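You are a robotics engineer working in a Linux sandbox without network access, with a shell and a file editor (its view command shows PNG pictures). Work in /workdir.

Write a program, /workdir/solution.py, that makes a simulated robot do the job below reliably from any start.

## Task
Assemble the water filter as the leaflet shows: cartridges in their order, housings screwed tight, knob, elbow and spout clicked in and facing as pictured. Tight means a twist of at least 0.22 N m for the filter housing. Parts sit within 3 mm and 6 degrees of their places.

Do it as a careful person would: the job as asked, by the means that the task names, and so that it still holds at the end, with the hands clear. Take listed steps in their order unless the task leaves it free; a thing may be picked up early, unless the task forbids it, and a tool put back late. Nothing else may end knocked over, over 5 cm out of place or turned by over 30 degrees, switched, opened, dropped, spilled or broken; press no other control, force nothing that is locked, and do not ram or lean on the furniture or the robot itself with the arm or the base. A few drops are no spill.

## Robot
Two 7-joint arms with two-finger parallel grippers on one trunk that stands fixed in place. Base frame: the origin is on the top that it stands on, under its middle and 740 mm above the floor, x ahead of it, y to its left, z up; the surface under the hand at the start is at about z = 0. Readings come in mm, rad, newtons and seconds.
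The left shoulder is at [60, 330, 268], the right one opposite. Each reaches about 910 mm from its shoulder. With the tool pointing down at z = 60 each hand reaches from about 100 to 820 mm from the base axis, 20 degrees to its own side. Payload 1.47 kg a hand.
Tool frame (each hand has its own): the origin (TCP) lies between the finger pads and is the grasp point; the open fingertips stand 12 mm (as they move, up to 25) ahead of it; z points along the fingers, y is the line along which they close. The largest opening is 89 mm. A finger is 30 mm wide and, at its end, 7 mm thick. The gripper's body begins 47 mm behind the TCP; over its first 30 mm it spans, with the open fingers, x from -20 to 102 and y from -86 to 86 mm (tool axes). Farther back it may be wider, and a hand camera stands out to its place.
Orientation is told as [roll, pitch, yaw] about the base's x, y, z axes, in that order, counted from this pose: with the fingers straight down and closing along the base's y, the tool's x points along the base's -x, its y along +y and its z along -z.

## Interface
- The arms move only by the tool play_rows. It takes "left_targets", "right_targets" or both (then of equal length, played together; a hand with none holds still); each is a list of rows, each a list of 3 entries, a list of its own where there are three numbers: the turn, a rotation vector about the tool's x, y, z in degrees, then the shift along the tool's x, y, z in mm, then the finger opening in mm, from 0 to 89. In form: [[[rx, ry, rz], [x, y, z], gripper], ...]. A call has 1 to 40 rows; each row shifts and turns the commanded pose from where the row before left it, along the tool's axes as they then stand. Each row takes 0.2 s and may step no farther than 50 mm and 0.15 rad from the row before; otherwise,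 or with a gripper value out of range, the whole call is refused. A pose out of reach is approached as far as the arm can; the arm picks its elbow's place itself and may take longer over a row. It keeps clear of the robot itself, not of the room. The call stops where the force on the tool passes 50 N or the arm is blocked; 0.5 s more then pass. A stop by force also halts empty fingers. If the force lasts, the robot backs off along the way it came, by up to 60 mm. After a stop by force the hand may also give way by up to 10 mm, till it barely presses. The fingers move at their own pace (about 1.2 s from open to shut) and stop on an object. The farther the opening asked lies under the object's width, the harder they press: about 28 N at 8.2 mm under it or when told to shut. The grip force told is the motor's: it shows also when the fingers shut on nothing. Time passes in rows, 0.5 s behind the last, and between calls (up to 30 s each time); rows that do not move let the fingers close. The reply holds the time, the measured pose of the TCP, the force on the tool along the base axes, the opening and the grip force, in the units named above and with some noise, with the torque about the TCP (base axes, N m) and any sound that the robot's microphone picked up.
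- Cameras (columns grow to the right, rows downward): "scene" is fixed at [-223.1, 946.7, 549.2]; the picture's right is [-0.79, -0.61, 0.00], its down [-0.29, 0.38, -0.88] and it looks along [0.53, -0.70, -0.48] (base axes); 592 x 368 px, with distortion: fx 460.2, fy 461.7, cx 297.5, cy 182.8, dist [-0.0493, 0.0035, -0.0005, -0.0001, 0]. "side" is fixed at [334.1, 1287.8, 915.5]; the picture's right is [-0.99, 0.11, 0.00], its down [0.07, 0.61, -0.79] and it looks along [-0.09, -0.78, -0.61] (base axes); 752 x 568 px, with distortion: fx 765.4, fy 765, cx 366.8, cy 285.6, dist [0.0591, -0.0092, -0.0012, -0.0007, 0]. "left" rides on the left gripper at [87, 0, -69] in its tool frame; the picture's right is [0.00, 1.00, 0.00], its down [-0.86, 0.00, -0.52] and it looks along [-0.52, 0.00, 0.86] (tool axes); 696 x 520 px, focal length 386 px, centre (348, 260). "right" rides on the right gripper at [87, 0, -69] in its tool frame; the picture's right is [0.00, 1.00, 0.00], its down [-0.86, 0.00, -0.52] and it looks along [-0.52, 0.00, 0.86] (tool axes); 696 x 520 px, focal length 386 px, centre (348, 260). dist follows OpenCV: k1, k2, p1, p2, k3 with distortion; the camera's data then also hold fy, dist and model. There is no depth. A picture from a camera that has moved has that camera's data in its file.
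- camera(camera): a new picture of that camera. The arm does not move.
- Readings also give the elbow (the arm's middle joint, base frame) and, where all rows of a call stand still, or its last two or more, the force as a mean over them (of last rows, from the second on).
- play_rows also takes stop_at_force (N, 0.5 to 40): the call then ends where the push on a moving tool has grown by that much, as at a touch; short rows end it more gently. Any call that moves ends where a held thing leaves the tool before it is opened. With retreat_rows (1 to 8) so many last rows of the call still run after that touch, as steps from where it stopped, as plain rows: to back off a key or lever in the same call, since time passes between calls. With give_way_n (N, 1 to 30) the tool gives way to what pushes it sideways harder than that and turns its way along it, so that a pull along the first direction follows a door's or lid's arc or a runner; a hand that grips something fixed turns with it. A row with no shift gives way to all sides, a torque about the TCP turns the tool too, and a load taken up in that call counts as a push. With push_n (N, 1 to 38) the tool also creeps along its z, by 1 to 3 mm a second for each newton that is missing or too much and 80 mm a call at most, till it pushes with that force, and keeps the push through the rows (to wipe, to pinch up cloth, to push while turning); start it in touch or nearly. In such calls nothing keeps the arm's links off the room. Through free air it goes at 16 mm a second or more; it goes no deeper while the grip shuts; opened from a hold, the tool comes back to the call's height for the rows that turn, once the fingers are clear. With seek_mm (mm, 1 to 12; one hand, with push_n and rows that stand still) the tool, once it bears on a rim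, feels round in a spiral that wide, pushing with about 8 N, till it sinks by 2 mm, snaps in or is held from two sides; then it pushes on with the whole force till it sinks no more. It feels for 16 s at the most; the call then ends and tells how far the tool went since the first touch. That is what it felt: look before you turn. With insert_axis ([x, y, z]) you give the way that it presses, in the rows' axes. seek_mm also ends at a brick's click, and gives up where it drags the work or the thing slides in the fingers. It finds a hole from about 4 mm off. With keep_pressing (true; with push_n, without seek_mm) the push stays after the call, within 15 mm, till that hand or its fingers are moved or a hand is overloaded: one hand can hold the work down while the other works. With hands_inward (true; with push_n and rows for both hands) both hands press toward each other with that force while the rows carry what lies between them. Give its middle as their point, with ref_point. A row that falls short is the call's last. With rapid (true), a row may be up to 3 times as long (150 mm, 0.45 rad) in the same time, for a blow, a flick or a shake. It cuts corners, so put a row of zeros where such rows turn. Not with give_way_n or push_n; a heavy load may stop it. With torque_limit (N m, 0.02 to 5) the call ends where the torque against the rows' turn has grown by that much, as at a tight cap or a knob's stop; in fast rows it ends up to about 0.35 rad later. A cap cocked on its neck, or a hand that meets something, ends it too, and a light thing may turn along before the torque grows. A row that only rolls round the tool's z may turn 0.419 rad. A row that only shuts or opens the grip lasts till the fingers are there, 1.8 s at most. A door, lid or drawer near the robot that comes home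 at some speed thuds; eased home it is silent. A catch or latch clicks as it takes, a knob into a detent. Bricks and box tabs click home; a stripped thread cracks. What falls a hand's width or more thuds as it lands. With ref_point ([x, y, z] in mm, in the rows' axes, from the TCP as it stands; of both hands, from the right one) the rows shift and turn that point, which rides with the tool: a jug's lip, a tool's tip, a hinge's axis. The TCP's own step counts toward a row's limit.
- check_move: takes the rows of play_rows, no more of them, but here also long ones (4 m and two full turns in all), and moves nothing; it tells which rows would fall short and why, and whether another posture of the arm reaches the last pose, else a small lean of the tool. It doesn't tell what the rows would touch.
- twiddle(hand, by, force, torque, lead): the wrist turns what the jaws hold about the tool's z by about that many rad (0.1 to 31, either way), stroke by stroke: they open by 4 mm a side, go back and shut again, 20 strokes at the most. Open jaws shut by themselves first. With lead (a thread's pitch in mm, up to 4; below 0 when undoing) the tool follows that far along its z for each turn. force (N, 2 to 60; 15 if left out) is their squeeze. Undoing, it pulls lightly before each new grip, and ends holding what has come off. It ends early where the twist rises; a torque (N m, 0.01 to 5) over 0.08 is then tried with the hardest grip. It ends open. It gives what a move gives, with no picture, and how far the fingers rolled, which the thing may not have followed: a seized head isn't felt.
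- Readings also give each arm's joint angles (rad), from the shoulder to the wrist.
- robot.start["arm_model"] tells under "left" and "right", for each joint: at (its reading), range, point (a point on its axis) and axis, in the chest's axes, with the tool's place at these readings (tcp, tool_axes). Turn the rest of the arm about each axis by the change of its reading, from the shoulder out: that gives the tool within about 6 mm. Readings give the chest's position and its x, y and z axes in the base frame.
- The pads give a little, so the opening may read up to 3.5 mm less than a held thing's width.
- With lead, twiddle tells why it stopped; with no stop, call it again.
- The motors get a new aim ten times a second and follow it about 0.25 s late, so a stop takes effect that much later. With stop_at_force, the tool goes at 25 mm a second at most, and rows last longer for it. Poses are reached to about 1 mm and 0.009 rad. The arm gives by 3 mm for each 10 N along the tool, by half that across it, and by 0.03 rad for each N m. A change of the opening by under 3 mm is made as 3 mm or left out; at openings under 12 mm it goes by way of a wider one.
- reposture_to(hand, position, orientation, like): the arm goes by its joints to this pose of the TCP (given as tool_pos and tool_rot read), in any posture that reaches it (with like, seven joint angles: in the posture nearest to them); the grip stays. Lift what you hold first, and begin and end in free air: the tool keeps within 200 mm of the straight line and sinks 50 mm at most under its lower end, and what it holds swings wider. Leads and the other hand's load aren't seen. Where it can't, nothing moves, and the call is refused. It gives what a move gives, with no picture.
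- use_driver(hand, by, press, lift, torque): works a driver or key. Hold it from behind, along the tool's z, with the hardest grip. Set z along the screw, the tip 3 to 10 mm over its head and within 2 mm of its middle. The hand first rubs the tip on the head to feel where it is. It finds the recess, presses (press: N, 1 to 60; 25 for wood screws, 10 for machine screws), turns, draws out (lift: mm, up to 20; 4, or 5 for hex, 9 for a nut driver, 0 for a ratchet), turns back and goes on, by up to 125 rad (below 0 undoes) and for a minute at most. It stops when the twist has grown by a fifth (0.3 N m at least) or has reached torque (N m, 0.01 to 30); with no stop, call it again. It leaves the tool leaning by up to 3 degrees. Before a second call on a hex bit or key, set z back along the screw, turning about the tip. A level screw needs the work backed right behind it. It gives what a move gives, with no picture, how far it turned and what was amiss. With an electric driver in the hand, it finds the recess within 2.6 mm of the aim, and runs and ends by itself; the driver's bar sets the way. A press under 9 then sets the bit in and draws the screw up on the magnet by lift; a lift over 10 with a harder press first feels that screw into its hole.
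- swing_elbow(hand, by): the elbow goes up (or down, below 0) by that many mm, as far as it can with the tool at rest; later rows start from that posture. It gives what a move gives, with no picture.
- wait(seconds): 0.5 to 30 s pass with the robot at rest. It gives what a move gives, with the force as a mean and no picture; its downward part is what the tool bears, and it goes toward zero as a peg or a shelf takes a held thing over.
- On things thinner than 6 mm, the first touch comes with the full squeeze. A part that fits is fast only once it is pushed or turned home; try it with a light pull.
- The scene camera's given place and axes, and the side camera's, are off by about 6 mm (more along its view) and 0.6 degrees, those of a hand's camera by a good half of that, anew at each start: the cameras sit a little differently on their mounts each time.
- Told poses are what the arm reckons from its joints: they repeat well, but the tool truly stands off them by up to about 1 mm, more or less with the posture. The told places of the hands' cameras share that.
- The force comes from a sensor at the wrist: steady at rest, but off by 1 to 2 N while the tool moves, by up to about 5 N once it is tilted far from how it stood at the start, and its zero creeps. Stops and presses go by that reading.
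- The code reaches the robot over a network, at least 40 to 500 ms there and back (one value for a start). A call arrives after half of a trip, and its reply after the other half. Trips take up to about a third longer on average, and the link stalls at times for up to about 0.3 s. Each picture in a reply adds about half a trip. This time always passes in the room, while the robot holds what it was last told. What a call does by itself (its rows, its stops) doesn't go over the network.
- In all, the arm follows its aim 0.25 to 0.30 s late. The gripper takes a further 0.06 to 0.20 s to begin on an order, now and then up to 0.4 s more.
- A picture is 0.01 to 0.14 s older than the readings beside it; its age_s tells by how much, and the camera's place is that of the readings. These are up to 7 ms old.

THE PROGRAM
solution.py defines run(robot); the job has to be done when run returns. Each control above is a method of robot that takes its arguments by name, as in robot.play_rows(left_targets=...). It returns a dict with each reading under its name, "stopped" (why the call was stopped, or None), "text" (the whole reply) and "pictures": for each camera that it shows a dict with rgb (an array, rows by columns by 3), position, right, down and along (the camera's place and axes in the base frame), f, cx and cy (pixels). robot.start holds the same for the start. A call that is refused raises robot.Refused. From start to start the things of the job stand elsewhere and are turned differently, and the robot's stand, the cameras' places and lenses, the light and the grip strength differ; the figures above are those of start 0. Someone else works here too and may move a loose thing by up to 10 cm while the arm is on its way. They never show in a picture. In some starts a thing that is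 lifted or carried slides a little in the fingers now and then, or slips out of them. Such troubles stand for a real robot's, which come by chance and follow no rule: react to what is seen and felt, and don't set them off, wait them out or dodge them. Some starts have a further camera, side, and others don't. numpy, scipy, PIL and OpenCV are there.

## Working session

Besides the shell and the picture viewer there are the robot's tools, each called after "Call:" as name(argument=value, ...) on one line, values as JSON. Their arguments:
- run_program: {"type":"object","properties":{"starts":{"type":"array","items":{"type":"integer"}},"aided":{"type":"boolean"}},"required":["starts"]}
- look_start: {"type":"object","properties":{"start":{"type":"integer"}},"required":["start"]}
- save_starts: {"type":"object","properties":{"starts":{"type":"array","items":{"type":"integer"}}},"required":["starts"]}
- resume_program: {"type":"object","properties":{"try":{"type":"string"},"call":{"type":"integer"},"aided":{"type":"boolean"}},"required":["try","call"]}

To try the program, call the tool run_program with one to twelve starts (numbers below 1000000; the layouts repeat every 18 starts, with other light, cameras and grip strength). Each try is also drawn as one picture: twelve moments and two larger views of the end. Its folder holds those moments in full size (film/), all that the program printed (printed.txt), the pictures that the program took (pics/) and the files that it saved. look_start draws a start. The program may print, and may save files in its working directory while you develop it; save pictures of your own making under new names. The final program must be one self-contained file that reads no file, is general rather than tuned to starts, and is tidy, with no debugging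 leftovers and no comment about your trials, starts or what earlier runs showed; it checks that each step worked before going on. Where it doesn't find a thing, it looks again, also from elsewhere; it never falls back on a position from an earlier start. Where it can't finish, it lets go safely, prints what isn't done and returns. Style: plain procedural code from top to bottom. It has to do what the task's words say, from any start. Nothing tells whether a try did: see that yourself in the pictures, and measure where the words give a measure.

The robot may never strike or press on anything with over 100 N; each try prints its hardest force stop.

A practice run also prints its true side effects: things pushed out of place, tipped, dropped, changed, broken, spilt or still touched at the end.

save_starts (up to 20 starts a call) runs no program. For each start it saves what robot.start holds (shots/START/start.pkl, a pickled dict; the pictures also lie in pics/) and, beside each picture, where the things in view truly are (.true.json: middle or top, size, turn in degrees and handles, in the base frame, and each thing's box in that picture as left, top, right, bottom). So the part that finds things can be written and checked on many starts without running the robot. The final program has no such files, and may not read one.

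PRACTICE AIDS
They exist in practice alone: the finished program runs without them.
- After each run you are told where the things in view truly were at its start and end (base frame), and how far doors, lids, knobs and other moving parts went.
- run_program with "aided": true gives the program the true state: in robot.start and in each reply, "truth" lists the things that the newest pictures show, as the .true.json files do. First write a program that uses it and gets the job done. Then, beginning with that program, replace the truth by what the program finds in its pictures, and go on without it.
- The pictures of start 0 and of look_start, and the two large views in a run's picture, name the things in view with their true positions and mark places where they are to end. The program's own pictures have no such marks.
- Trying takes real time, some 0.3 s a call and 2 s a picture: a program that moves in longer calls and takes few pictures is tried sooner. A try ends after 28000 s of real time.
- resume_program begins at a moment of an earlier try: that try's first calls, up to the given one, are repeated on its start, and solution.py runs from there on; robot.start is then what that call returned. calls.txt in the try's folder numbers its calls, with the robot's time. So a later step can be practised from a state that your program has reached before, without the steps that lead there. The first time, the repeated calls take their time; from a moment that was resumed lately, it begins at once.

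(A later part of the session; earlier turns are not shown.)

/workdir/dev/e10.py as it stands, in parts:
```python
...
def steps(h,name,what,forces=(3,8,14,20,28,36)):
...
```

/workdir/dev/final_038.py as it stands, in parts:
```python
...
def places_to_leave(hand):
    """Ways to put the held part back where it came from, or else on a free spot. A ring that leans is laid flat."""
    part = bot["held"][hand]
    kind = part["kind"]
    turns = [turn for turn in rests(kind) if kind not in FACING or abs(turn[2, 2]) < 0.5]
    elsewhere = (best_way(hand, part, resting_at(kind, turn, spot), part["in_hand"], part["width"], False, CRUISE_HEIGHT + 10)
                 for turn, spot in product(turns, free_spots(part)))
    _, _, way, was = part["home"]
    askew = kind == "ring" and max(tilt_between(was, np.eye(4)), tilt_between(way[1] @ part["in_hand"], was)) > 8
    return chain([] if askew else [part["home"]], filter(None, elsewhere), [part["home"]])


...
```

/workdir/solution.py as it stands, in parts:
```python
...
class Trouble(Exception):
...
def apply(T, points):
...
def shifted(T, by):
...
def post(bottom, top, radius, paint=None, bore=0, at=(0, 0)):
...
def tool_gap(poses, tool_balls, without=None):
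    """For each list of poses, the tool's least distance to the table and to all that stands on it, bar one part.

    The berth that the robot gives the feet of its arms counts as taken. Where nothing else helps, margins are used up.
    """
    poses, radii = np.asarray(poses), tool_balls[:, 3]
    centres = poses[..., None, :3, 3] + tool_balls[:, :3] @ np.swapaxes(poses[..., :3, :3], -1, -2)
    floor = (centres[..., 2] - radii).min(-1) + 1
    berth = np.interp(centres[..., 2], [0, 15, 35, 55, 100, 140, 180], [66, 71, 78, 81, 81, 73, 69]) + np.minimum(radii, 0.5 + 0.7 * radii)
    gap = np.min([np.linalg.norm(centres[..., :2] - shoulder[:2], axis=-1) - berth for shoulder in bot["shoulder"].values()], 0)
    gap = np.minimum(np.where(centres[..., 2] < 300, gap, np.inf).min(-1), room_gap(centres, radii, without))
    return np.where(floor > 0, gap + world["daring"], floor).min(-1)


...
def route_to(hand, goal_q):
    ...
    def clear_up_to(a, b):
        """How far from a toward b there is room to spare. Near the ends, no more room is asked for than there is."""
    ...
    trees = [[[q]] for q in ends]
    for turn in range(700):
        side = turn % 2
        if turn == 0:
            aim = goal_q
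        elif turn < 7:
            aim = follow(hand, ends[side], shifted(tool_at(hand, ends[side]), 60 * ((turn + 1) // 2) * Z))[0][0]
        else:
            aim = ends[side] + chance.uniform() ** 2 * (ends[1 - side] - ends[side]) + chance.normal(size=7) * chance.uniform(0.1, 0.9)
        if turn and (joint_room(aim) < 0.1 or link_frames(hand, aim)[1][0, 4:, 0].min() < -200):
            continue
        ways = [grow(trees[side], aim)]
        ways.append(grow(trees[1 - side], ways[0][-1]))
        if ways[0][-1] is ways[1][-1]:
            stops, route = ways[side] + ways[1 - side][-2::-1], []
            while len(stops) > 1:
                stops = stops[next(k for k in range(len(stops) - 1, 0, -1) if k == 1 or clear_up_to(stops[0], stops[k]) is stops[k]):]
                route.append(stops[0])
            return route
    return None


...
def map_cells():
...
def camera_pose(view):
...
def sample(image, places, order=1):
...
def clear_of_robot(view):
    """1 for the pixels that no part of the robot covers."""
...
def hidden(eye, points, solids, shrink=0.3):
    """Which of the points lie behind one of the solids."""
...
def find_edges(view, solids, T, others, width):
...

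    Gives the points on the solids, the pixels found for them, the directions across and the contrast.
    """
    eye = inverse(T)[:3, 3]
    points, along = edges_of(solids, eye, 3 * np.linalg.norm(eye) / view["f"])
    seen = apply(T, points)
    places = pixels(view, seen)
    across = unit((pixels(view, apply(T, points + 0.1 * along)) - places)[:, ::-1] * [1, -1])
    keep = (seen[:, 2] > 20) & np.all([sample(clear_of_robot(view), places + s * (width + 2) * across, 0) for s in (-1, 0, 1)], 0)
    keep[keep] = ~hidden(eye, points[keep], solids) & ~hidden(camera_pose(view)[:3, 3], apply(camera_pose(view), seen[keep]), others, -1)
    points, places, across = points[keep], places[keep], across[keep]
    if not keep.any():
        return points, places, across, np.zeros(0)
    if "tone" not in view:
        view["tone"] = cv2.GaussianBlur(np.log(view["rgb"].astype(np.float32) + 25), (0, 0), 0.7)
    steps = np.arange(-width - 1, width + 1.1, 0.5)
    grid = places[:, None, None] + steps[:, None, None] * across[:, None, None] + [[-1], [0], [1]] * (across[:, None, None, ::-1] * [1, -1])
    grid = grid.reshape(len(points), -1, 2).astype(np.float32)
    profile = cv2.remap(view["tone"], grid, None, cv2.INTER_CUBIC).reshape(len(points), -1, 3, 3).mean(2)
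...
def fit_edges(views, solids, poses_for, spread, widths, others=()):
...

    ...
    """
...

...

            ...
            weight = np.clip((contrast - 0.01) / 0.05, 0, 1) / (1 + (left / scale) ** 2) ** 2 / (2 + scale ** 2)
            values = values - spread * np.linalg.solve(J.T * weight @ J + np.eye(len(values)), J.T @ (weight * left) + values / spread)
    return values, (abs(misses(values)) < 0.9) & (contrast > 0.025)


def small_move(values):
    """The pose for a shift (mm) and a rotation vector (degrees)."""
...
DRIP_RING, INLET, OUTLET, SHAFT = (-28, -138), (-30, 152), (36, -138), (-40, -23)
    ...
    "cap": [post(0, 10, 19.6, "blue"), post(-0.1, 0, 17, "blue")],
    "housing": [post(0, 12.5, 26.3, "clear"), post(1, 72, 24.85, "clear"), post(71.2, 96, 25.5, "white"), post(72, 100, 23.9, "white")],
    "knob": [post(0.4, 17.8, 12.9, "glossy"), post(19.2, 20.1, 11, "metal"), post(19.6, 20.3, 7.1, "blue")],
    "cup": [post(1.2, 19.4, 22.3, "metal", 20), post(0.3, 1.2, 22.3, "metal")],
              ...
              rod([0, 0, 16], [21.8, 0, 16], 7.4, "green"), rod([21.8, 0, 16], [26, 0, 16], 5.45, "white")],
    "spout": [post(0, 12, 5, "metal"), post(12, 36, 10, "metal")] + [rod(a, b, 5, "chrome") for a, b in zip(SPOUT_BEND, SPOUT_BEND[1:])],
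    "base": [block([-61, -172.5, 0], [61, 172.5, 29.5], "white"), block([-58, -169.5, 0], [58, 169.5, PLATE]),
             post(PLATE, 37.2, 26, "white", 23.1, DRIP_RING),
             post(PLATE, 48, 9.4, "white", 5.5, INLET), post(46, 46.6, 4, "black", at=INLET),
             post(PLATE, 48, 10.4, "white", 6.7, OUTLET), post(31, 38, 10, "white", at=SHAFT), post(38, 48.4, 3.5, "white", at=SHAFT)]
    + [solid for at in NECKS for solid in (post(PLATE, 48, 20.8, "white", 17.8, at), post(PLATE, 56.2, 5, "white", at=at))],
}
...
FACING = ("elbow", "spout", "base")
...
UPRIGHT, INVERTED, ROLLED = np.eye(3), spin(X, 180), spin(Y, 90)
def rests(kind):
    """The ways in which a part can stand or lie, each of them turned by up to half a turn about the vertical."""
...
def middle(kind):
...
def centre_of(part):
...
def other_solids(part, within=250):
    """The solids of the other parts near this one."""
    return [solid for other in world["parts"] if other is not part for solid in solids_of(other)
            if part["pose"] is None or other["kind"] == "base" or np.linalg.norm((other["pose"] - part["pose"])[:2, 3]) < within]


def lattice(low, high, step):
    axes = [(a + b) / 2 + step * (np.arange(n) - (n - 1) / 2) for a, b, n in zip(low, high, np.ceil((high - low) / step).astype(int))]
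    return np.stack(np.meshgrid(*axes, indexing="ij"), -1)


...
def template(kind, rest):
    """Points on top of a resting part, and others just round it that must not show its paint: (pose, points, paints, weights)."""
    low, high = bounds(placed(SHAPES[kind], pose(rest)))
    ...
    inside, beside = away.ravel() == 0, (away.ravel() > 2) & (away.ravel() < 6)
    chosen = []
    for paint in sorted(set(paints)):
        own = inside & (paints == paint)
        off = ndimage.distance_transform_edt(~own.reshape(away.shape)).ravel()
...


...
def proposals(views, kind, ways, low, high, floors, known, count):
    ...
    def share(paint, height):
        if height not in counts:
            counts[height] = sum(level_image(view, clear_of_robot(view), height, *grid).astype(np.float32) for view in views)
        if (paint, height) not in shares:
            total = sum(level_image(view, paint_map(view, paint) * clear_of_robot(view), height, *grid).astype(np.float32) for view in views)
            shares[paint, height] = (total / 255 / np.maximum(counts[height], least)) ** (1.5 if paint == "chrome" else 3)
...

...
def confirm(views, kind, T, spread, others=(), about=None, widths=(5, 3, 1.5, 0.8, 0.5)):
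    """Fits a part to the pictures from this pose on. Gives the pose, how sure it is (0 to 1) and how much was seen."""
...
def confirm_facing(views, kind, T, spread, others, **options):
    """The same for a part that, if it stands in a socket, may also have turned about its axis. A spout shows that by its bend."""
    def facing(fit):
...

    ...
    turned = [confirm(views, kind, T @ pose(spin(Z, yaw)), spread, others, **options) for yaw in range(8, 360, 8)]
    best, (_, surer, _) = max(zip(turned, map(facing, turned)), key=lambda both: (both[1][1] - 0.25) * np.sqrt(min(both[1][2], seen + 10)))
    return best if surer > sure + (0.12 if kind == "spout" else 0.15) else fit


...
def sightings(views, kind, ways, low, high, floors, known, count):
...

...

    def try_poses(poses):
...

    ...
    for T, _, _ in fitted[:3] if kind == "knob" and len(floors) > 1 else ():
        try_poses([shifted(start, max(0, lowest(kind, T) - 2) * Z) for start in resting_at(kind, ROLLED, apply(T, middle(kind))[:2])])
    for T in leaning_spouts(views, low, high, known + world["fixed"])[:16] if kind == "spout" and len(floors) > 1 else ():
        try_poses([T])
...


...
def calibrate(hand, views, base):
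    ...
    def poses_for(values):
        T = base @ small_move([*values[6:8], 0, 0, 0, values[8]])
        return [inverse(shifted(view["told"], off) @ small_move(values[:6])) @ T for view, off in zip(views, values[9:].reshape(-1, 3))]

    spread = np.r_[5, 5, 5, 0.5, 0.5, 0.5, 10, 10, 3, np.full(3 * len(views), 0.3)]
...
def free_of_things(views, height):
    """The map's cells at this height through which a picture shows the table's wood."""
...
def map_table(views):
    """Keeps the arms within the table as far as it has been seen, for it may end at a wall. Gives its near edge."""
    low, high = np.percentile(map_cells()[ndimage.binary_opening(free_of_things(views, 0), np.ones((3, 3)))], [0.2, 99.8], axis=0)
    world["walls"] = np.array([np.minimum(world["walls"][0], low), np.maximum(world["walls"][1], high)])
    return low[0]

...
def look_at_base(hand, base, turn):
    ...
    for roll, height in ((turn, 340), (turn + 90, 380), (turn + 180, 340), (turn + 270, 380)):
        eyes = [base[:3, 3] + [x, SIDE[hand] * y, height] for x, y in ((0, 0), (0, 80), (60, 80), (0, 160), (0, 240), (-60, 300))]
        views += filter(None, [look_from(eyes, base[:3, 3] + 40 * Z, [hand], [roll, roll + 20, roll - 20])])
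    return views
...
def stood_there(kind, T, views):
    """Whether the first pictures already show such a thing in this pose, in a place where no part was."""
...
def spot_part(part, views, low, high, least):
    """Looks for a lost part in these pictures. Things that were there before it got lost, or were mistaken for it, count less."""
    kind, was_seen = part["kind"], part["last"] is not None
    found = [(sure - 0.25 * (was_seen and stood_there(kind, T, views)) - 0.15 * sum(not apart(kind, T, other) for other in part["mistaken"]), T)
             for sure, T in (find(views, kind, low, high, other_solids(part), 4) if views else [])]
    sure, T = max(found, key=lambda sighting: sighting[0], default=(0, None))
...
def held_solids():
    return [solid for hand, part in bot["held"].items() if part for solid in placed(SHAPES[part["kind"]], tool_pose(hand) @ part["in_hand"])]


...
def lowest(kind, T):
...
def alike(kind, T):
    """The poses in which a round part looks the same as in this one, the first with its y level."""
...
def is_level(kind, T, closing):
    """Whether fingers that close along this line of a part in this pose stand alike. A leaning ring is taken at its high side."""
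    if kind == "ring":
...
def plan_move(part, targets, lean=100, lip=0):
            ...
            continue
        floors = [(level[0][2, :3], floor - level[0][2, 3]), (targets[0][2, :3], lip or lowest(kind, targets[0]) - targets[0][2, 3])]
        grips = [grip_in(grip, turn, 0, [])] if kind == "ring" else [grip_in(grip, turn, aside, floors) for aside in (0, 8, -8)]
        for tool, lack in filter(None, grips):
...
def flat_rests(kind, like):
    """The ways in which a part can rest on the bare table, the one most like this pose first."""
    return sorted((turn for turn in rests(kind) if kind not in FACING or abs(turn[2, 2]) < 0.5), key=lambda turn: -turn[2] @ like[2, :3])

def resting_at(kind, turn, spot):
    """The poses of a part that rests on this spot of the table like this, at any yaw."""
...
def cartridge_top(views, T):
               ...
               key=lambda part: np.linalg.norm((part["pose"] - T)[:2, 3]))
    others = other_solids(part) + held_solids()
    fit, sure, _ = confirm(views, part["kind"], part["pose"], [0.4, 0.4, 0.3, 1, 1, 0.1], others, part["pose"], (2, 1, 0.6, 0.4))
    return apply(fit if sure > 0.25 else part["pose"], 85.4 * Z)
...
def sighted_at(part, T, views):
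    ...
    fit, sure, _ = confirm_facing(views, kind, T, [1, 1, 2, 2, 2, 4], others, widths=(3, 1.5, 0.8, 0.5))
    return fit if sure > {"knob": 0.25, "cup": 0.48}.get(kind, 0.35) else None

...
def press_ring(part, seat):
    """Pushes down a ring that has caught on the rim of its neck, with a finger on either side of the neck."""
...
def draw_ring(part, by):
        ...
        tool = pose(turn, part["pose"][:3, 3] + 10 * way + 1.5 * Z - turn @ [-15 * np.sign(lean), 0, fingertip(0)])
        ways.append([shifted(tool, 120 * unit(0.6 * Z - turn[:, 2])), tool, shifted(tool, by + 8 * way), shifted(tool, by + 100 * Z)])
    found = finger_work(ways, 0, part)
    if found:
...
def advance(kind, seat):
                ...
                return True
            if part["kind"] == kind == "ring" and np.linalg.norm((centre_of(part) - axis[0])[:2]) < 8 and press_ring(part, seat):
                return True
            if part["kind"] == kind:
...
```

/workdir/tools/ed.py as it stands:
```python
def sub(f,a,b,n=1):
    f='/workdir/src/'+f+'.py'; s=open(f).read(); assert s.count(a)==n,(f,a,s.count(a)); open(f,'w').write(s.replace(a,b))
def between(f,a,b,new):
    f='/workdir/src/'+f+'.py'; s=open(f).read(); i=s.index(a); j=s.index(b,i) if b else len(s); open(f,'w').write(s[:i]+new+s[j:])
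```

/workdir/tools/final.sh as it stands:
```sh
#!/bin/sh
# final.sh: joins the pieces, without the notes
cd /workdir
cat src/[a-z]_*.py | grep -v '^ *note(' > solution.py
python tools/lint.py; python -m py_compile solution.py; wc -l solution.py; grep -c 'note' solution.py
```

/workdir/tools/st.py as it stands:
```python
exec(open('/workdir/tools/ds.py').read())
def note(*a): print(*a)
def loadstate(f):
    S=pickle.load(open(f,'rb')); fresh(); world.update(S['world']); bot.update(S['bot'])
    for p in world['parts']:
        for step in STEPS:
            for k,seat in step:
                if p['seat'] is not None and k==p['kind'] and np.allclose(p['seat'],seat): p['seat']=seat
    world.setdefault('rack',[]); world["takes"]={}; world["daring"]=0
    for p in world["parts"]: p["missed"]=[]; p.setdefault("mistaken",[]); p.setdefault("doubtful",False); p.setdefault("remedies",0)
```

```bash
cd /workdir; cp -r src /tmp/src_before_tidy; cat > /tmp/e.py <<'E'
exec(open('/workdir/tools/ed.py').read())
sub('j_work', '{"knob": 0.25, "cup": 0.48}', '{"knob": 0.25, "cup": 0.48, "spout": 0.43}')
sub('b_arm', '''[66, 71, 78, 81, 81, 73, 69]) + np.minimum(radii, 0.5 + 0.7 * radii)
''', '''[66, 71, 78, 81, 81, 73, 69])
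    berth += np.minimum(radii, 0.5 + 0.7 * radii)
''')
sub('c_move', '''(ends[1 - side] - ends[side]) + chance.normal(size=7) * chance.uniform(0.1, 0.9)
''', '''(ends[1 - side] - ends[side])
            aim += chance.normal(size=7) * chance.uniform(0.1, 0.9)
''')
sub('c_move', '''                stops = stops[next(k for k in range(len(stops) - 1, 0, -1) if k == 1 or clear_up_to(stops[0], stops[k]) is stops[k]):]
''', '''                in_sight = (k for k in range(len(stops) - 1, 1, -1) if clear_up_to(stops[0], stops[k]) is stops[k])
                stops = stops[next(in_sight, 1):]
''')
sub('e_fit', '''    keep = (seen[:, 2] > 20) & np.all([sample(clear_of_robot(view), places + s * (width + 2) * across, 0) for s in (-1, 0, 1)], 0)
    keep[keep] = ~hidden(eye, points[keep], solids) & ~hidden(camera_pose(view)[:3, 3], apply(camera_pose(view), seen[keep]), others, -1)
''', '''    keep = np.all([sample(clear_of_robot(view), places + s * (width + 2) * across, 0) for s in (-1, 0, 1)], 0)
    keep &= seen[:, 2] > 20
    camera = camera_pose(view)
    keep[keep] = ~hidden(eye, points[keep], solids) & ~hidden(camera[:3, 3], apply(camera, seen[keep]), others, -1)
''')
sub('e_fit', '''    grid = places[:, None, None] + steps[:, None, None] * across[:, None, None] + [[-1], [0], [1]] * (across[:, None, None, ::-1] * [1, -1])
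''', '''    beside = [[-1], [0], [1]] * (across[:, None, None, ::-1] * [1, -1])
    grid = places[:, None, None] + steps[:, None, None] * across[:, None, None] + beside
''')
sub('e_fit', '''            values = values - spread * np.linalg.solve(J.T * weight @ J + np.eye(len(values)), J.T @ (weight * left) + values / spread)
''', '''            slope = J.T @ (weight * left) + values / spread
            values = values - spread * np.linalg.solve(J.T * weight @ J + np.eye(len(values)), slope)
''')
sub('f_parts', '''post(1, 72, 24.85, "clear"), post(71.2''', '''post(1, 72, 24.85, "clear"),
                post(71.2''')
sub('f_parts', '''post(12, 36, 10, "metal")] + [rod''', '''post(12, 36, 10, "metal")]
    + [rod''')
sub('f_parts', '''6.7, OUTLET), post(31''', '''6.7, OUTLET),
             post(31''')
sub('f_parts', '''            if part["pose"] is None or other["kind"] == "base" or np.linalg''', '''            if part["pose"] is None or other["kind"] == "base"
            or np.linalg''')
sub('f_parts', '''    axes = [(a + b) / 2 + step * (np.arange(n) - (n - 1) / 2) for a, b, n in zip(low, high, np.ceil((high - low) / step).astype(int))]
''', '''    counts = np.ceil((high - low) / step).astype(int)
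    axes = [(a + b) / 2 + step * (np.arange(n) - (n - 1) / 2) for a, b, n in zip(low, high, counts)]
''')
sub('g_find', '''"""Points on top of a resting part, and others just round it that must not show its paint: (pose, points, paints, weights)."""''',
'''"""Points on a resting part, and others just round it that must not show its paint: (pose, points, paints, weights)."""''')
sub('g_find', '''height, *grid).astype(np.float32) for view in views)
            shares''', '''height, *grid).astype(np.float32)
                        for view in views)
            shares''')
sub('g_find', '''may also have turned about its axis. A spout shows that by its bend."""''', '''may also have turned. A spout shows that by its bend."""''')
sub('g_find', '''zip(turned, map(facing, turned)), key=''', '''zip(turned, map(facing, turned)),
                              key=''')
sub('g_find', '''        try_poses([shifted(start, max(0, lowest(kind, T) - 2) * Z) for start in resting_at(kind, ROLLED, apply(T, middle(kind))[:2])])
''', '''        starts = resting_at(kind, ROLLED, apply(T, middle(kind))[:2])
        try_poses([shifted(start, max(0, lowest(kind, T) - 2) * Z) for start in starts])
''')
sub('g_find', '''small_move(values[:6])) @ T for view, off''', '''small_move(values[:6])) @ T
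                for view, off''')
sub('g_find', '''    low, high = np.percentile(map_cells()[ndimage.binary_opening(free_of_things(views, 0), np.ones((3, 3)))], [0.2, 99.8], axis=0)
''', '''    table = ndimage.binary_opening(free_of_things(views, 0), np.ones((3, 3)))
    low, high = np.percentile(map_cells()[table], [0.2, 99.8], axis=0)
''')
sub('h_survey', '''SIDE[hand] * y, height] for x, y in''', '''SIDE[hand] * y, height]
                for x, y in''')
sub('h_survey', '''"""Looks for a lost part in these pictures. Things that were there before it got lost, or were mistaken for it, count less."""''',
'''"""Looks for a lost part in these pictures. Things that were there before, or were mistaken for it, count less."""''')
sub('h_survey', '''stood_there(kind, T, views)) - 0.15''', '''stood_there(kind, T, views))
              - 0.15''')
sub('h_survey', '''bot["held"].items() if part for solid''', '''bot["held"].items() if part
            for solid''')
sub('i_plan', '''"""Whether fingers that close along this line of a part in this pose stand alike. A leaning ring is taken at its high side."""''',
'''"""Whether fingers that close along this line of a part stand alike. A leaning ring is taken at its high side."""''')
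sub('i_plan', '''floor - level[0][2, 3]), (targets''', '''floor - level[0][2, 3]),
                  (targets''')
sub('i_plan', '''    chosen = []
    for k in np.argsort(cost):
        if room[k] > (60 if part["kind"] in ("housing", "spout") else 42) and''', '''    chosen, needed = [], 60 if part["kind"] in ("housing", "spout") else 42
    for k in np.argsort(cost):
        if room[k] > needed and''')
sub('i_plan', '''    return sorted((turn for turn in rests(kind) if kind not in FACING or abs(turn[2, 2]) < 0.5), key=''', '''    turns = [turn for turn in rests(kind) if kind not in FACING or abs(turn[2, 2]) < 0.5]
    return sorted(turns, key=''')
sub('j_work', '''    others = other_solids(part) + held_solids()
    fit, sure, _ = confirm(views, part["kind"], part["pose"], [0.4, 0.4, 0.3, 1, 1, 0.1], others,''', '''    others, spread = other_solids(part) + held_solids(), [0.4, 0.4, 0.3, 1, 1, 0.1]
    fit, sure, _ = confirm(views, part["kind"], part["pose"], spread, others,''')
sub('j_work', '''turn[:, 2])), tool, shifted(tool, by + 8 * way), shifted(tool, by + 100 * Z)])''', '''turn[:, 2])), tool,
                     shifted(tool, by + 8 * way), shifted(tool, by + 100 * Z)])''')
sub('k_main', '''            if part["kind"] == kind == "ring" and np.linalg.norm((centre_of(part) - axis[0])[:2]) < 8 and press_ring(part, seat):
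''', '''            on_neck = np.linalg.norm((centre_of(part) - axis[0])[:2]) < 8
            if part["kind"] == kind == "ring" and on_neck and press_ring(part, seat):
''')
E
python /tmp/e.py; tools/final.sh; awk 'length>128 {print FNR": "length}' solution.py; diff -r /tmp/src_before_tidy src | grep -c '^>' ; timeout 300 python tools/t31.py 90 104 | cut -c1-200; python tools/t55.py $(sed -n 11p /tmp/cases.txt)
```

```text
unused: []
2245 solution.py
1
57
90 state 53s LEFT [] cap l 30>30 c11 | housi*T l 1>90 c7 | housi*T l 44>45 c12 | housi*T r 14>75 c10 | elbow*S l 15>75 c21 | elbow l 0>0 c11
104 state 51s LEFT [] housi*T l 44>45 c8 | housi*T r 60>30 c9 | elbow*T r 0>0 c12 | elbow*S l 15>75 c11
040_start145:186:215:234:351:-94:77 7 21s [('0.77', 2), ('0.50', 284), ('0.49', 356), ('0.47', 329)]
```

Call:
run_program(starts=[174,175,176,177,178,179,180,181,182,183,184,185])

```text
start 174: the program ran to its end; ended at 1489 s after 655 calls; force stops 0; side effects: none; picture: runs/042_start174/film.png
truly, at the start (base frame, mm): filter base middle [316.0, 177.0, 29.0], turned -89.0 degrees; sealing ring middle [269.0, 470.0, 13.0], turned 99.0 degrees; sediment cartridge middle [520.0, 510.0, 43.0], turned -100.0 degrees; cartridge cap middle [138.0, 482.0, 6.0], turned 76.0 degrees; sealing ring middle [350.0, 484.0, 13.0], turned 99.0 degrees; carbon cartridge middle [495.0, 116.0, 43.0], turned -152.0 degrees; cartridge cap middle [457.0, 219.0, 6.0], turned 178.0 degrees; sealing ring middle [432.0, 497.0, 13.0], turned 99.0 degrees; mineral cartridge middle [432.0, 293.0, 43.0], turned -115.0 degrees; cartridge cap middle [481.0, 400.0, 6.0], turned -64.0 degrees; drip cup middle [477.0, -96.0, 10.0], turned -78.0 degrees; filter housing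 middle [140.0, -98.0, 26.0], turned -5.0 degrees; filter housing middle [331.0, -97.0, 26.0], turned 40.0 degrees; filter housing middle [164.0, 9.0, 26.0], turned -51.0 degrees; filter spout middle [361.0, -202.0, 88.0], turned -94.0 degrees; inlet elbow middle [475.0, -173.0, 8.0], turned -111.0 degrees
truly, at the end (base frame, mm): filter base middle [316.0, 177.0, 29.0], turned -90.0 degrees; sealing ring middle [335.0, 112.0, 34.0], turned -35.0 degrees; sediment cartridge middle [334.0, 276.0, 75.0], turned -129.0 degrees; cartridge cap middle [336.0, 112.0, 117.0], turned -15.0 degrees; sealing ring middle [335.0, 277.0, 34.0], turned 81.0 degrees; carbon cartridge middle [335.0, 195.0, 75.0], turned -15.0 degrees; cartridge cap middle [334.0, 275.0, 117.0], turned -123.0 degrees; sealing ring middle [335.0, 195.0, 34.0], turned 95.0 degrees; mineral cartridge middle [336.0, 113.0, 75.0], turned -144.0 degrees; cartridge cap middle [335.0, 195.0, 117.0], turned -93.0 degrees; drip cup middle [289.0, 39.0, 42.0], turned -77.0 degrees; filter housing middle [335.0, 195.0, 86.0], turned 80.0 degrees; filter housing middle [335.0, 277.0, 86.0], turned -85.0 degrees; filter housing middle [336.0, 113.0, 86.0], turned 47.0 degrees; filter spout middle [323.0, 40.0, 112.0], turned -91.0 degrees; inlet elbow middle [284.0, 337.0, 54.0], turned -91.0 degrees
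The water filter is assembled.

start 175: the program did not end by itself; ended at 739 s after 405 calls; force stops 0; side effects: wf lid1 is still touched; picture: runs/042_start175/film.png
truly, at the start (base frame, mm): filter base middle [245.0, 95.0, 29.0], turned -90.0 degrees; sealing ring middle [161.0, 383.0, 13.0], turned 101.0 degrees; sediment cartridge middle [65.0, 112.0, 43.0], turned 18.0 degrees; cartridge cap middle [414.0, 386.0, 6.0], turned 102.0 degrees; sealing ring middle [242.0, 398.0, 13.0], turned 101.0 degrees; carbon cartridge middle [355.0, 0.0, 43.0], turned 152.0 degrees; cartridge cap middle [387.0, 315.0, 6.0], turned -128.0 degrees; sealing ring middle [324.0, 414.0, 13.0], turned 101.0 degrees; mineral cartridge middle [448.0, 225.0, 43.0], turned 32.0 degrees; cartridge cap middle [375.0, -93.0, 6.0], turned 45.0 degrees; drip cup middle [124.0, -25.0, 10.0], turned 159.0 degrees; filter housing middle [61.0, -168.0, 26.0], turned -145.0 degrees; filter housing middle [414.0, 107.0, 26.0], turned -92.0 degrees; filter housing middle [413.0, -158.0, 26.0], turned -110.0 degrees; filter spout middle [293.0, -177.0, 88.0], turned -93.0 degrees; inlet elbow middle [410.0, 21.0, 8.0], turned -35.0 degrees
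truly, at the end (base frame, mm): filter base middle [245.0, 95.0, 29.0], turned -90.0 degrees; sealing ring middle [265.0, 32.0, 34.0], turned -18.0 degrees; sediment cartridge middle [266.0, 195.0, 75.0], turned 63.0 degrees; cartridge cap middle [265.0, 112.0, 117.0], turned 28.0 degrees; sealing ring middle [266.0, 113.0, 34.0], turned -106.0 degrees; carbon cartridge middle [265.0, 113.0, 75.0], turned 153.0 degrees; cartridge cap middle [264.0, 29.0, 135.0], turned 143.0 degrees; sealing ring middle [264.0, 196.0, 34.0], turned 96.0 degrees; mineral cartridge middle [264.0, 31.0, 75.0], turned 121.0 degrees; cartridge cap middle [266.0, 196.0, 117.0], turned 46.0 degrees; drip cup middle [124.0, -25.0, 10.0], turned 159.0 degrees; filter housing middle [61.0, -168.0, 26.0], turned -145.0 degrees; filter housing middle [414.0, 107.0, 26.0], turned -92.0 degrees; filter housing middle [413.0, -158.0, 26.0], turned -110.0 degrees; filter spout middle [293.0, -177.0, 88.0], turned -93.0 degrees; inlet elbow middle [410.0, 21.0, 8.0], turned -35.0 degrees
the fingers did not close on the cap

start 176: the simulator could not run this start; take another

start 177: the simulator could not run this start; take another

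start 178: the program ran to its end; ended at 2854 s after 1382 calls; force stops 0; side effects: wf elbow on the floor; picture: runs/042_start178/film.png
truly, at the start (base frame, mm): filter base middle [259.0, -6.0, 29.0], turned -91.0 degrees; sealing ring middle [189.0, 343.0, 13.0], turned 85.0 degrees; sediment cartridge middle [42.0, 220.0, 43.0], turned 166.0 degrees; cartridge cap middle [116.0, 59.0, 6.0], turned 113.0 degrees; sealing ring middle [271.0, 335.0, 13.0], turned 85.0 degrees; carbon cartridge middle [413.0, 113.0, 43.0], turned 171.0 degrees; cartridge cap middle [375.0, 228.0, 6.0], turned 142.0 degrees; sealing ring middle [354.0, 328.0, 13.0], turned 85.0 degrees; mineral cartridge middle [373.0, -62.0, 43.0], turned -27.0 degrees; cartridge cap middle [110.0, 142.0, 6.0], turned 126.0 degrees; drip cup middle [309.0, -258.0, 10.0], turned -166.0 degrees; filter housing middle [226.0, -282.0, 26.0], turned 104.0 degrees; filter housing middle [127.0, -64.0, 26.0], turned -55.0 degrees; filter housing middle [424.0, -238.0, 26.0], turned -63.0 degrees; filter spout middle [415.0, -347.0, 88.0], turned -84.0 degrees; inlet elbow middle [95.0, -231.0, 8.0], turned 35.0 degrees
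truly, at the end (base frame, mm): filter base middle [259.0, -5.0, 29.0], turned -91.0 degrees; sealing ring middle [278.0, -70.0, 34.0], turned 27.0 degrees; sediment cartridge middle [281.0, 94.0, 75.0], turned -79.0 degrees; cartridge cap middle [279.0, 12.0, 117.0], turned 53.0 degrees; sealing ring middle [279.0, 12.0, 34.0], turned 17.0 degrees; carbon cartridge middle [280.0, 12.0, 75.0], turned 126.0 degrees; cartridge cap middle [282.0, 94.0, 117.0], turned 111.0 degrees; sealing ring middle [281.0, 94.0, 34.0], turned 34.0 degrees; mineral cartridge middle [278.0, -69.0, 75.0], turned -44.0 degrees; cartridge cap middle [278.0, -69.0, 117.0], turned 141.0 degrees; drip cup middle [229.0, -143.0, 42.0], turned -166.0 degrees; filter housing middle [281.0, 94.0, 86.0], turned 77.0 degrees; filter housing middle [280.0, 12.0, 86.0], turned 98.0 degrees; filter housing middle [278.0, -70.0, 86.0], turned 99.0 degrees; filter spout middle [264.0, -144.0, 112.0], turned -90.0 degrees; inlet elbow middle [-689.0, 168.0, -732.0], turned -56.0 degrees
it does not show how the ring sits in the hand
the ring has moved
the left arm was stopped: stopped (left hand): the held thing left the tool; the commanded pose is now the measured one
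the elbow slipped out of the left hand
the elbow is not where it was
no elbow is to be seen
the elbow is not where it was
the elbow is not where it was
no elbow is to be seen
the elbow is not where it was
no hand can get at the elbow
no hand can get at the elbow
no hand can get at the elbow
Not in place: elbow

start 179: the program ran to its end; ended at 1616 s after 714 calls; force stops 0; side effects: none; picture: runs/042_start179/film.png
truly, at the start (base frame, mm): filter base middle [295.0, 145.0, 29.0], turned -90.0 degrees; sealing ring middle [203.0, 513.0, 13.0], turned 83.0 degrees; sediment cartridge middle [261.0, 427.0, 43.0], turned -120.0 degrees; cartridge cap middle [414.0, 346.0, 6.0], turned 149.0 degrees; sealing ring middle [286.0, 503.0, 13.0], turned 83.0 degrees; carbon cartridge middle [408.0, 11.0, 43.0], turned -60.0 degrees; cartridge cap middle [452.0, 227.0, 6.0], turned -39.0 degrees; sealing ring middle [368.0, 492.0, 13.0], turned 83.0 degrees; mineral cartridge middle [482.0, 359.0, 43.0], turned -90.0 degrees; cartridge cap middle [434.0, 99.0, 6.0], turned -166.0 degrees; drip cup middle [425.0, -84.0, 10.0], turned -3.0 degrees; filter housing middle [308.0, -101.0, 26.0], turned -123.0 degrees; filter housing middle [98.0, -183.0, 26.0], turned -47.0 degrees; filter housing middle [112.0, 92.0, 26.0], turned 84.0 degrees; filter spout middle [399.0, -199.0, 88.0], turned -97.0 degrees; inlet elbow middle [482.0, 34.0, 8.0], turned -129.0 degrees
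truly, at the end (base frame, mm): filter base middle [295.0, 145.0, 29.0], turned -90.0 degrees; sealing ring middle [313.0, 80.0, 34.0], turned -57.0 degrees; sediment cartridge middle [314.0, 244.0, 75.0], turned -134.0 degrees; cartridge cap middle [315.0, 245.0, 117.0], turned 135.0 degrees; sealing ring middle [314.0, 163.0, 34.0], turned 19.0 degrees; carbon cartridge middle [315.0, 162.0, 75.0], turned -44.0 degrees; cartridge cap middle [315.0, 162.0, 117.0], turned -100.0 degrees; sealing ring middle [314.0, 243.0, 34.0], turned 60.0 degrees; mineral cartridge middle [314.0, 80.0, 75.0], turned -134.0 degrees; cartridge cap middle [315.0, 81.0, 117.0], turned -166.0 degrees; drip cup middle [267.0, 6.0, 42.0], turned -33.0 degrees; filter housing middle [315.0, 244.0, 86.0], turned 84.0 degrees; filter housing middle [315.0, 80.0, 86.0], turned 13.0 degrees; filter housing middle [315.0, 162.0, 86.0], turned 79.0 degrees; filter spout middle [301.0, 6.0, 112.0], turned -89.0 degrees; inlet elbow middle [265.0, 305.0, 54.0], turned -90.0 degrees
the fingers did not close on the housing
The water filter is assembled.

start 180: the program ran to its end; ended at 1513 s after 681 calls; force stops 0; side effects: none; picture: runs/042_start180/film.png
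truly, at the start (base frame, mm): filter base middle [245.0, 195.0, 29.0], turned -90.0 degrees; sealing ring middle [87.0, 475.0, 13.0], turned 89.0 degrees; sediment cartridge middle [324.0, 412.0, 43.0], turned 39.0 degrees; cartridge cap middle [412.0, 352.0, 6.0], turned 79.0 degrees; sealing ring middle [170.0, 474.0, 13.0], turned 89.0 degrees; carbon cartridge middle [420.0, 600.0, 43.0], turned -13.0 degrees; cartridge cap middle [135.0, 229.0, 6.0], turned -2.0 degrees; sealing ring middle [253.0, 473.0, 13.0], turned 89.0 degrees; mineral cartridge middle [16.0, 472.0, 43.0], turned 65.0 degrees; cartridge cap middle [387.0, 287.0, 6.0], turned -178.0 degrees; drip cup middle [366.0, 12.0, 10.0], turned 165.0 degrees; filter housing middle [416.0, 146.0, 26.0], turned 124.0 degrees; filter housing middle [488.0, -121.0, 26.0], turned -112.0 degrees; filter housing middle [71.0, -108.0, 26.0], turned -42.0 degrees; filter spout middle [327.0, -146.0, 88.0], turned -94.0 degrees; inlet elbow middle [354.0, 134.0, 8.0], turned 112.0 degrees
truly, at the end (base frame, mm): filter base middle [245.0, 195.0, 29.0], turned -90.0 degrees; sealing ring middle [265.0, 131.0, 34.0], turned -29.0 degrees; sediment cartridge middle [265.0, 295.0, 75.0], turned 9.0 degrees; cartridge cap middle [265.0, 213.0, 117.0], turned -10.0 degrees; sealing ring middle [266.0, 212.0, 34.0], turned -1.0 degrees; carbon cartridge middle [265.0, 213.0, 75.0], turned -74.0 degrees; cartridge cap middle [265.0, 131.0, 117.0], turned -48.0 degrees; sealing ring middle [266.0, 295.0, 34.0], turned 44.0 degrees; mineral cartridge middle [265.0, 131.0, 75.0], turned 35.0 degrees; cartridge cap middle [265.0, 295.0, 117.0], turned -178.0 degrees; drip cup middle [217.0, 57.0, 42.0], turned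 -134.0 degrees; filter housing middle [265.0, 131.0, 86.0], turned -85.0 degrees; filter housing middle [265.0, 295.0, 86.0], turned 116.0 degrees; filter housing middle [265.0, 213.0, 86.0], turned 140.0 degrees; filter spout middle [251.0, 57.0, 112.0], turned -90.0 degrees; inlet elbow middle [215.0, 356.0, 54.0], turned -90.0 degrees
The water filter is assembled.

start 181: the program ran to its end; ended at 1819 s after 814 calls; force stops 0; side effects: none; picture: runs/042_start181/film.png
truly, at the start (base frame, mm): filter base middle [302.0, 159.0, 29.0], turned -91.0 degrees; sealing ring middle [232.0, 531.0, 13.0], turned 87.0 degrees; sediment cartridge middle [414.0, 609.0, 43.0], turned -152.0 degrees; cartridge cap middle [275.0, 447.0, 6.0], turned 5.0 degrees; sealing ring middle [315.0, 527.0, 13.0], turned 87.0 degrees; carbon cartridge middle [109.0, 579.0, 43.0], turned 180.0 degrees; cartridge cap middle [418.0, 293.0, 6.0], turned 28.0 degrees; sealing ring middle [398.0, 523.0, 13.0], turned 87.0 degrees; mineral cartridge middle [510.0, 577.0, 43.0], turned 22.0 degrees; cartridge cap middle [440.0, 198.0, 6.0], turned 170.0 degrees; drip cup middle [451.0, 0.0, 10.0], turned -112.0 degrees; filter housing middle [147.0, 150.0, 26.0], turned -138.0 degrees; filter housing middle [182.0, -125.0, 26.0], turned 166.0 degrees; filter housing middle [460.0, 112.0, 26.0], turned -2.0 degrees; filter spout middle [379.0, -109.0, 88.0], turned -81.0 degrees; inlet elbow middle [149.0, 8.0, 8.0], turned 21.0 degrees
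truly, at the end (base frame, mm): filter base middle [302.0, 160.0, 29.0], turned -91.0 degrees; sealing ring middle [320.0, 96.0, 34.0], turned -53.0 degrees; sediment cartridge middle [323.0, 259.0, 75.0], turned 147.0 degrees; cartridge cap middle [321.0, 95.0, 117.0], turned -56.0 degrees; sealing ring middle [323.0, 178.0, 34.0], turned 40.0 degrees; carbon cartridge middle [321.0, 177.0, 75.0], turned 87.0 degrees; cartridge cap middle [321.0, 177.0, 117.0], turned -17.0 degrees; sealing ring middle [323.0, 259.0, 34.0], turned 73.0 degrees; mineral cartridge middle [321.0, 96.0, 75.0], turned -47.0 degrees; cartridge cap middle [322.0, 259.0, 117.0], turned 154.0 degrees; drip cup middle [273.0, 22.0, 42.0], turned -97.0 degrees; filter housing middle [322.0, 177.0, 86.0], turned -118.0 degrees; filter housing middle [323.0, 259.0, 86.0], turned 83.0 degrees; filter housing middle [321.0, 95.0, 86.0], turned -41.0 degrees; filter spout middle [306.0, 22.0, 112.0], turned -91.0 degrees; inlet elbow middle [274.0, 321.0, 54.0], turned -91.0 degrees
the ring is not home
the ring is not home
the ring is not home
the left arm has no clear way with the housing
the housing has moved
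The water filter is assembled.

start 182: the program ran to its end; ended at 1880 s after 837 calls; force stops 0; side effects: none; picture: runs/042_start182/film.png
truly, at the start (base frame, mm): filter base middle [298.0, 52.0, 29.0], turned -92.0 degrees; sealing ring middle [360.0, 333.0, 13.0], turned 99.0 degrees; sediment cartridge middle [213.0, 412.0, 43.0], turned 33.0 degrees; cartridge cap middle [427.0, 102.0, 6.0], turned 121.0 degrees; sealing ring middle [442.0, 346.0, 13.0], turned 99.0 degrees; carbon cartridge middle [493.0, 119.0, 43.0], turned -7.0 degrees; cartridge cap middle [134.0, 240.0, 6.0], turned 120.0 degrees; sealing ring middle [524.0, 359.0, 13.0], turned 99.0 degrees; mineral cartridge middle [499.0, 426.0, 43.0], turned 30.0 degrees; cartridge cap middle [450.0, -26.0, 6.0], turned 116.0 degrees; drip cup middle [415.0, -118.0, 10.0], turned 170.0 degrees; filter housing middle [119.0, -67.0, 26.0], turned 140.0 degrees; filter housing middle [150.0, -220.0, 26.0], turned 78.0 degrees; filter housing middle [480.0, -217.0, 26.0], turned -165.0 degrees; filter spout middle [373.0, -277.0, 88.0], turned -90.0 degrees; inlet elbow middle [389.0, -336.0, 8.0], turned 152.0 degrees
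truly, at the end (base frame, mm): filter base middle [298.0, 51.0, 29.0], turned -92.0 degrees; sealing ring middle [319.0, 70.0, 34.0], turned 58.0 degrees; sediment cartridge middle [322.0, 151.0, 75.0], turned -59.0 degrees; cartridge cap middle [320.0, 69.0, 117.0], turned 119.0 degrees; sealing ring middle [322.0, 150.0, 34.0], turned 72.0 degrees; carbon cartridge middle [319.0, 69.0, 75.0], turned 66.0 degrees; cartridge cap middle [317.0, -13.0, 117.0], turned 134.0 degrees; sealing ring middle [316.0, -14.0, 34.0], turned 60.0 degrees; mineral cartridge middle [317.0, -13.0, 75.0], turned -31.0 degrees; cartridge cap middle [323.0, 151.0, 117.0], turned 129.0 degrees; drip cup middle [265.0, -85.0, 42.0], turned 151.0 degrees; filter housing middle [316.0, -13.0, 86.0], turned -69.0 degrees; filter housing middle [321.0, 151.0, 86.0], turned 43.0 degrees; filter housing middle [319.0, 69.0, 86.0], turned 72.0 degrees; filter spout middle [300.0, -87.0, 112.0], turned -91.0 degrees; inlet elbow middle [273.0, 213.0, 54.0], turned -92.0 degrees
the left hand was stopped: stopped in row 8 (left hand): the held thing left the tool; the commanded pose is now the measured one
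the ring slipped out of the left hand
the left arm was stopped: stopped (left hand): the held thing left the tool; the commanded pose is now the measured one
the ring slipped out of the left hand
The water filter is assembled.

start 183: the program ran to its end; ended at 1995 s after 756 calls; force stops 0; side effects: none; picture: runs/042_start183/film.png
truly, at the start (base frame, mm): filter base middle [308.0, 50.0, 29.0], turned -93.0 degrees; sealing ring middle [286.0, 349.0, 13.0], turned 100.0 degrees; sediment cartridge middle [191.0, 109.0, 43.0], turned 131.0 degrees; cartridge cap middle [466.0, 277.0, 6.0], turned 158.0 degrees; sealing ring middle [368.0, 364.0, 13.0], turned 100.0 degrees; carbon cartridge middle [570.0, 323.0, 43.0], turned 116.0 degrees; cartridge cap middle [148.0, 219.0, 6.0], turned -50.0 degrees; sealing ring middle [450.0, 378.0, 13.0], turned 100.0 degrees; mineral cartridge middle [190.0, 371.0, 43.0], turned -171.0 degrees; cartridge cap middle [169.0, 5.0, 6.0], turned 105.0 degrees; drip cup middle [196.0, -85.0, 10.0], turned 101.0 degrees; filter housing middle [311.0, -200.0, 26.0], turned -44.0 degrees; filter housing middle [496.0, -269.0, 26.0], turned -79.0 degrees; filter housing middle [468.0, -41.0, 26.0], turned 47.0 degrees; filter spout middle [300.0, -313.0, 88.0], turned -93.0 degrees; inlet elbow middle [380.0, -162.0, 8.0], turned -103.0 degrees
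truly, at the end (base frame, mm): filter base middle [308.0, 50.0, 29.0], turned -94.0 degrees; sealing ring middle [325.0, -15.0, 34.0], turned -95.0 degrees; sediment cartridge middle [334.0, 148.0, 75.0], turned 155.0 degrees; cartridge cap middle [334.0, 148.0, 117.0], turned 140.0 degrees; sealing ring middle [328.0, 67.0, 34.0], turned 39.0 degrees; carbon cartridge middle [330.0, 67.0, 75.0], turned 67.0 degrees; cartridge cap middle [325.0, -15.0, 117.0], turned -10.0 degrees; sealing ring middle [334.0, 148.0, 34.0], turned 69.0 degrees; mineral cartridge middle [324.0, -15.0, 75.0], turned -157.0 degrees; cartridge cap middle [330.0, 67.0, 117.0], turned 131.0 degrees; drip cup middle [272.0, -86.0, 42.0], turned 124.0 degrees; filter housing middle [334.0, 149.0, 86.0], turned 99.0 degrees; filter housing middle [329.0, 67.0, 86.0], turned 0.0 degrees; filter housing middle [324.0, -15.0, 86.0], turned 170.0 degrees; filter spout middle [306.0, -89.0, 112.0], turned -92.0 degrees; inlet elbow middle [288.0, 212.0, 54.0], turned -90.0 degrees
the left arm was stopped: stopped (left hand): the held thing left the tool; the commanded pose is now the measured one
the ring slipped out of the left hand
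the housing has moved
The water filter is assembled.

start 184: the program ran to its end; ended at 1522 s after 663 calls; force stops 0; side effects: none; picture: runs/042_start184/film.png
truly, at the start (base frame, mm): filter base middle [271.0, -71.0, 29.0], turned -93.0 degrees; sealing ring middle [210.0, 187.0, 13.0], turned 93.0 degrees; sediment cartridge middle [497.0, 265.0, 43.0], turned -51.0 degrees; cartridge cap middle [385.0, 281.0, 6.0], turned 173.0 degrees; sealing ring middle [292.0, 192.0, 13.0], turned 93.0 degrees; carbon cartridge middle [146.0, 44.0, 43.0], turned 162.0 degrees; cartridge cap middle [463.0, 168.0, 6.0], turned -142.0 degrees; sealing ring middle [375.0, 197.0, 13.0], turned 93.0 degrees; mineral cartridge middle [127.0, 134.0, 43.0], turned -131.0 degrees; cartridge cap middle [261.0, -333.0, 6.0], turned -40.0 degrees; drip cup middle [137.0, -77.0, 10.0], turned -127.0 degrees; filter housing middle [40.0, -209.0, 26.0], turned 34.0 degrees; filter housing middle [424.0, -93.0, 26.0], turned -24.0 degrees; filter housing middle [349.0, -350.0, 26.0], turned 91.0 degrees; filter spout middle [288.0, -452.0, 88.0], turned -94.0 degrees; inlet elbow middle [421.0, -244.0, 8.0], turned -36.0 degrees
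truly, at the end (base frame, mm): filter base middle [270.0, -71.0, 29.0], turned -93.0 degrees; sealing ring middle [287.0, -137.0, 34.0], turned -33.0 degrees; sediment cartridge middle [296.0, 27.0, 75.0], turned -84.0 degrees; cartridge cap middle [295.0, 27.0, 117.0], turned 125.0 degrees; sealing ring middle [291.0, -56.0, 34.0], turned 64.0 degrees; carbon cartridge middle [291.0, -54.0, 75.0], turned 128.0 degrees; cartridge cap middle [291.0, -54.0, 117.0], turned -173.0 degrees; sealing ring middle [296.0, 27.0, 34.0], turned 75.0 degrees; mineral cartridge middle [287.0, -136.0, 75.0], turned -118.0 degrees; cartridge cap middle [287.0, -136.0, 117.0], turned -73.0 degrees; drip cup middle [235.0, -207.0, 42.0], turned -122.0 degrees; filter housing middle [291.0, -55.0, 86.0], turned 24.0 degrees; filter housing middle [287.0, -137.0, 86.0], turned 86.0 degrees; filter housing middle [296.0, 27.0, 86.0], turned 48.0 degrees; filter spout middle [268.0, -210.0, 112.0], turned -92.0 degrees; inlet elbow middle [250.0, 91.0, 54.0], turned -94.0 degrees
The water filter is assembled.

start 185: the program ran to its end; ended at 1732 s after 776 calls; force stops 0; side effects: none; picture: runs/042_start185/film.png
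truly, at the start (base frame, mm): filter base middle [284.0, 208.0, 29.0], turned -89.0 degrees; sealing ring middle [185.0, 480.0, 13.0], turned 82.0 degrees; sediment cartridge middle [161.0, 248.0, 43.0], turned 72.0 degrees; cartridge cap middle [400.0, 76.0, 6.0], turned 146.0 degrees; sealing ring middle [268.0, 469.0, 13.0], turned 82.0 degrees; carbon cartridge middle [535.0, 460.0, 43.0], turned 158.0 degrees; cartridge cap middle [440.0, 247.0, 6.0], turned 2.0 degrees; sealing ring middle [350.0, 458.0, 13.0], turned 82.0 degrees; mineral cartridge middle [403.0, 354.0, 43.0], turned 16.0 degrees; cartridge cap middle [474.0, 349.0, 6.0], turned -158.0 degrees; drip cup middle [474.0, 180.0, 10.0], turned 54.0 degrees; filter housing middle [448.0, -21.0, 26.0], turned 88.0 degrees; filter housing middle [342.0, -13.0, 50.0], turned 81.0 degrees; filter housing middle [137.0, 54.0, 26.0], turned 77.0 degrees; filter spout middle [395.0, -131.0, 88.0], turned -83.0 degrees; inlet elbow middle [194.0, -126.0, 8.0], turned 61.0 degrees
truly, at the end (base frame, mm): filter base middle [284.0, 208.0, 29.0], turned -89.0 degrees; sealing ring middle [305.0, 143.0, 34.0], turned -28.0 degrees; sediment cartridge middle [302.0, 307.0, 75.0], turned 163.0 degrees; cartridge cap middle [305.0, 226.0, 117.0], turned 102.0 degrees; sealing ring middle [303.0, 225.0, 34.0], turned 3.0 degrees; carbon cartridge middle [304.0, 226.0, 75.0], turned 20.0 degrees; cartridge cap middle [301.0, 307.0, 117.0], turned 18.0 degrees; sealing ring middle [302.0, 309.0, 34.0], turned 150.0 degrees; mineral cartridge middle [305.0, 143.0, 75.0], turned -89.0 degrees; cartridge cap middle [305.0, 143.0, 117.0], turned -67.0 degrees; drip cup middle [259.0, 70.0, 42.0], turned 70.0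 degrees; filter housing middle [304.0, 226.0, 86.0], turned -110.0 degrees; filter housing middle [302.0, 308.0, 86.0], turned 115.0 degrees; filter housing middle [305.0, 144.0, 86.0], turned 14.0 degrees; filter spout middle [293.0, 69.0, 112.0], turned -87.0 degrees; inlet elbow middle [251.0, 368.0, 54.0], turned -90.0 degrees
the left hand was stopped: stopped in row 8 (left hand): the held thing left the tool; the commanded pose is now the measured one
the black cartridge slipped out of the left hand
the housing has moved
The water filter is assembled.
```

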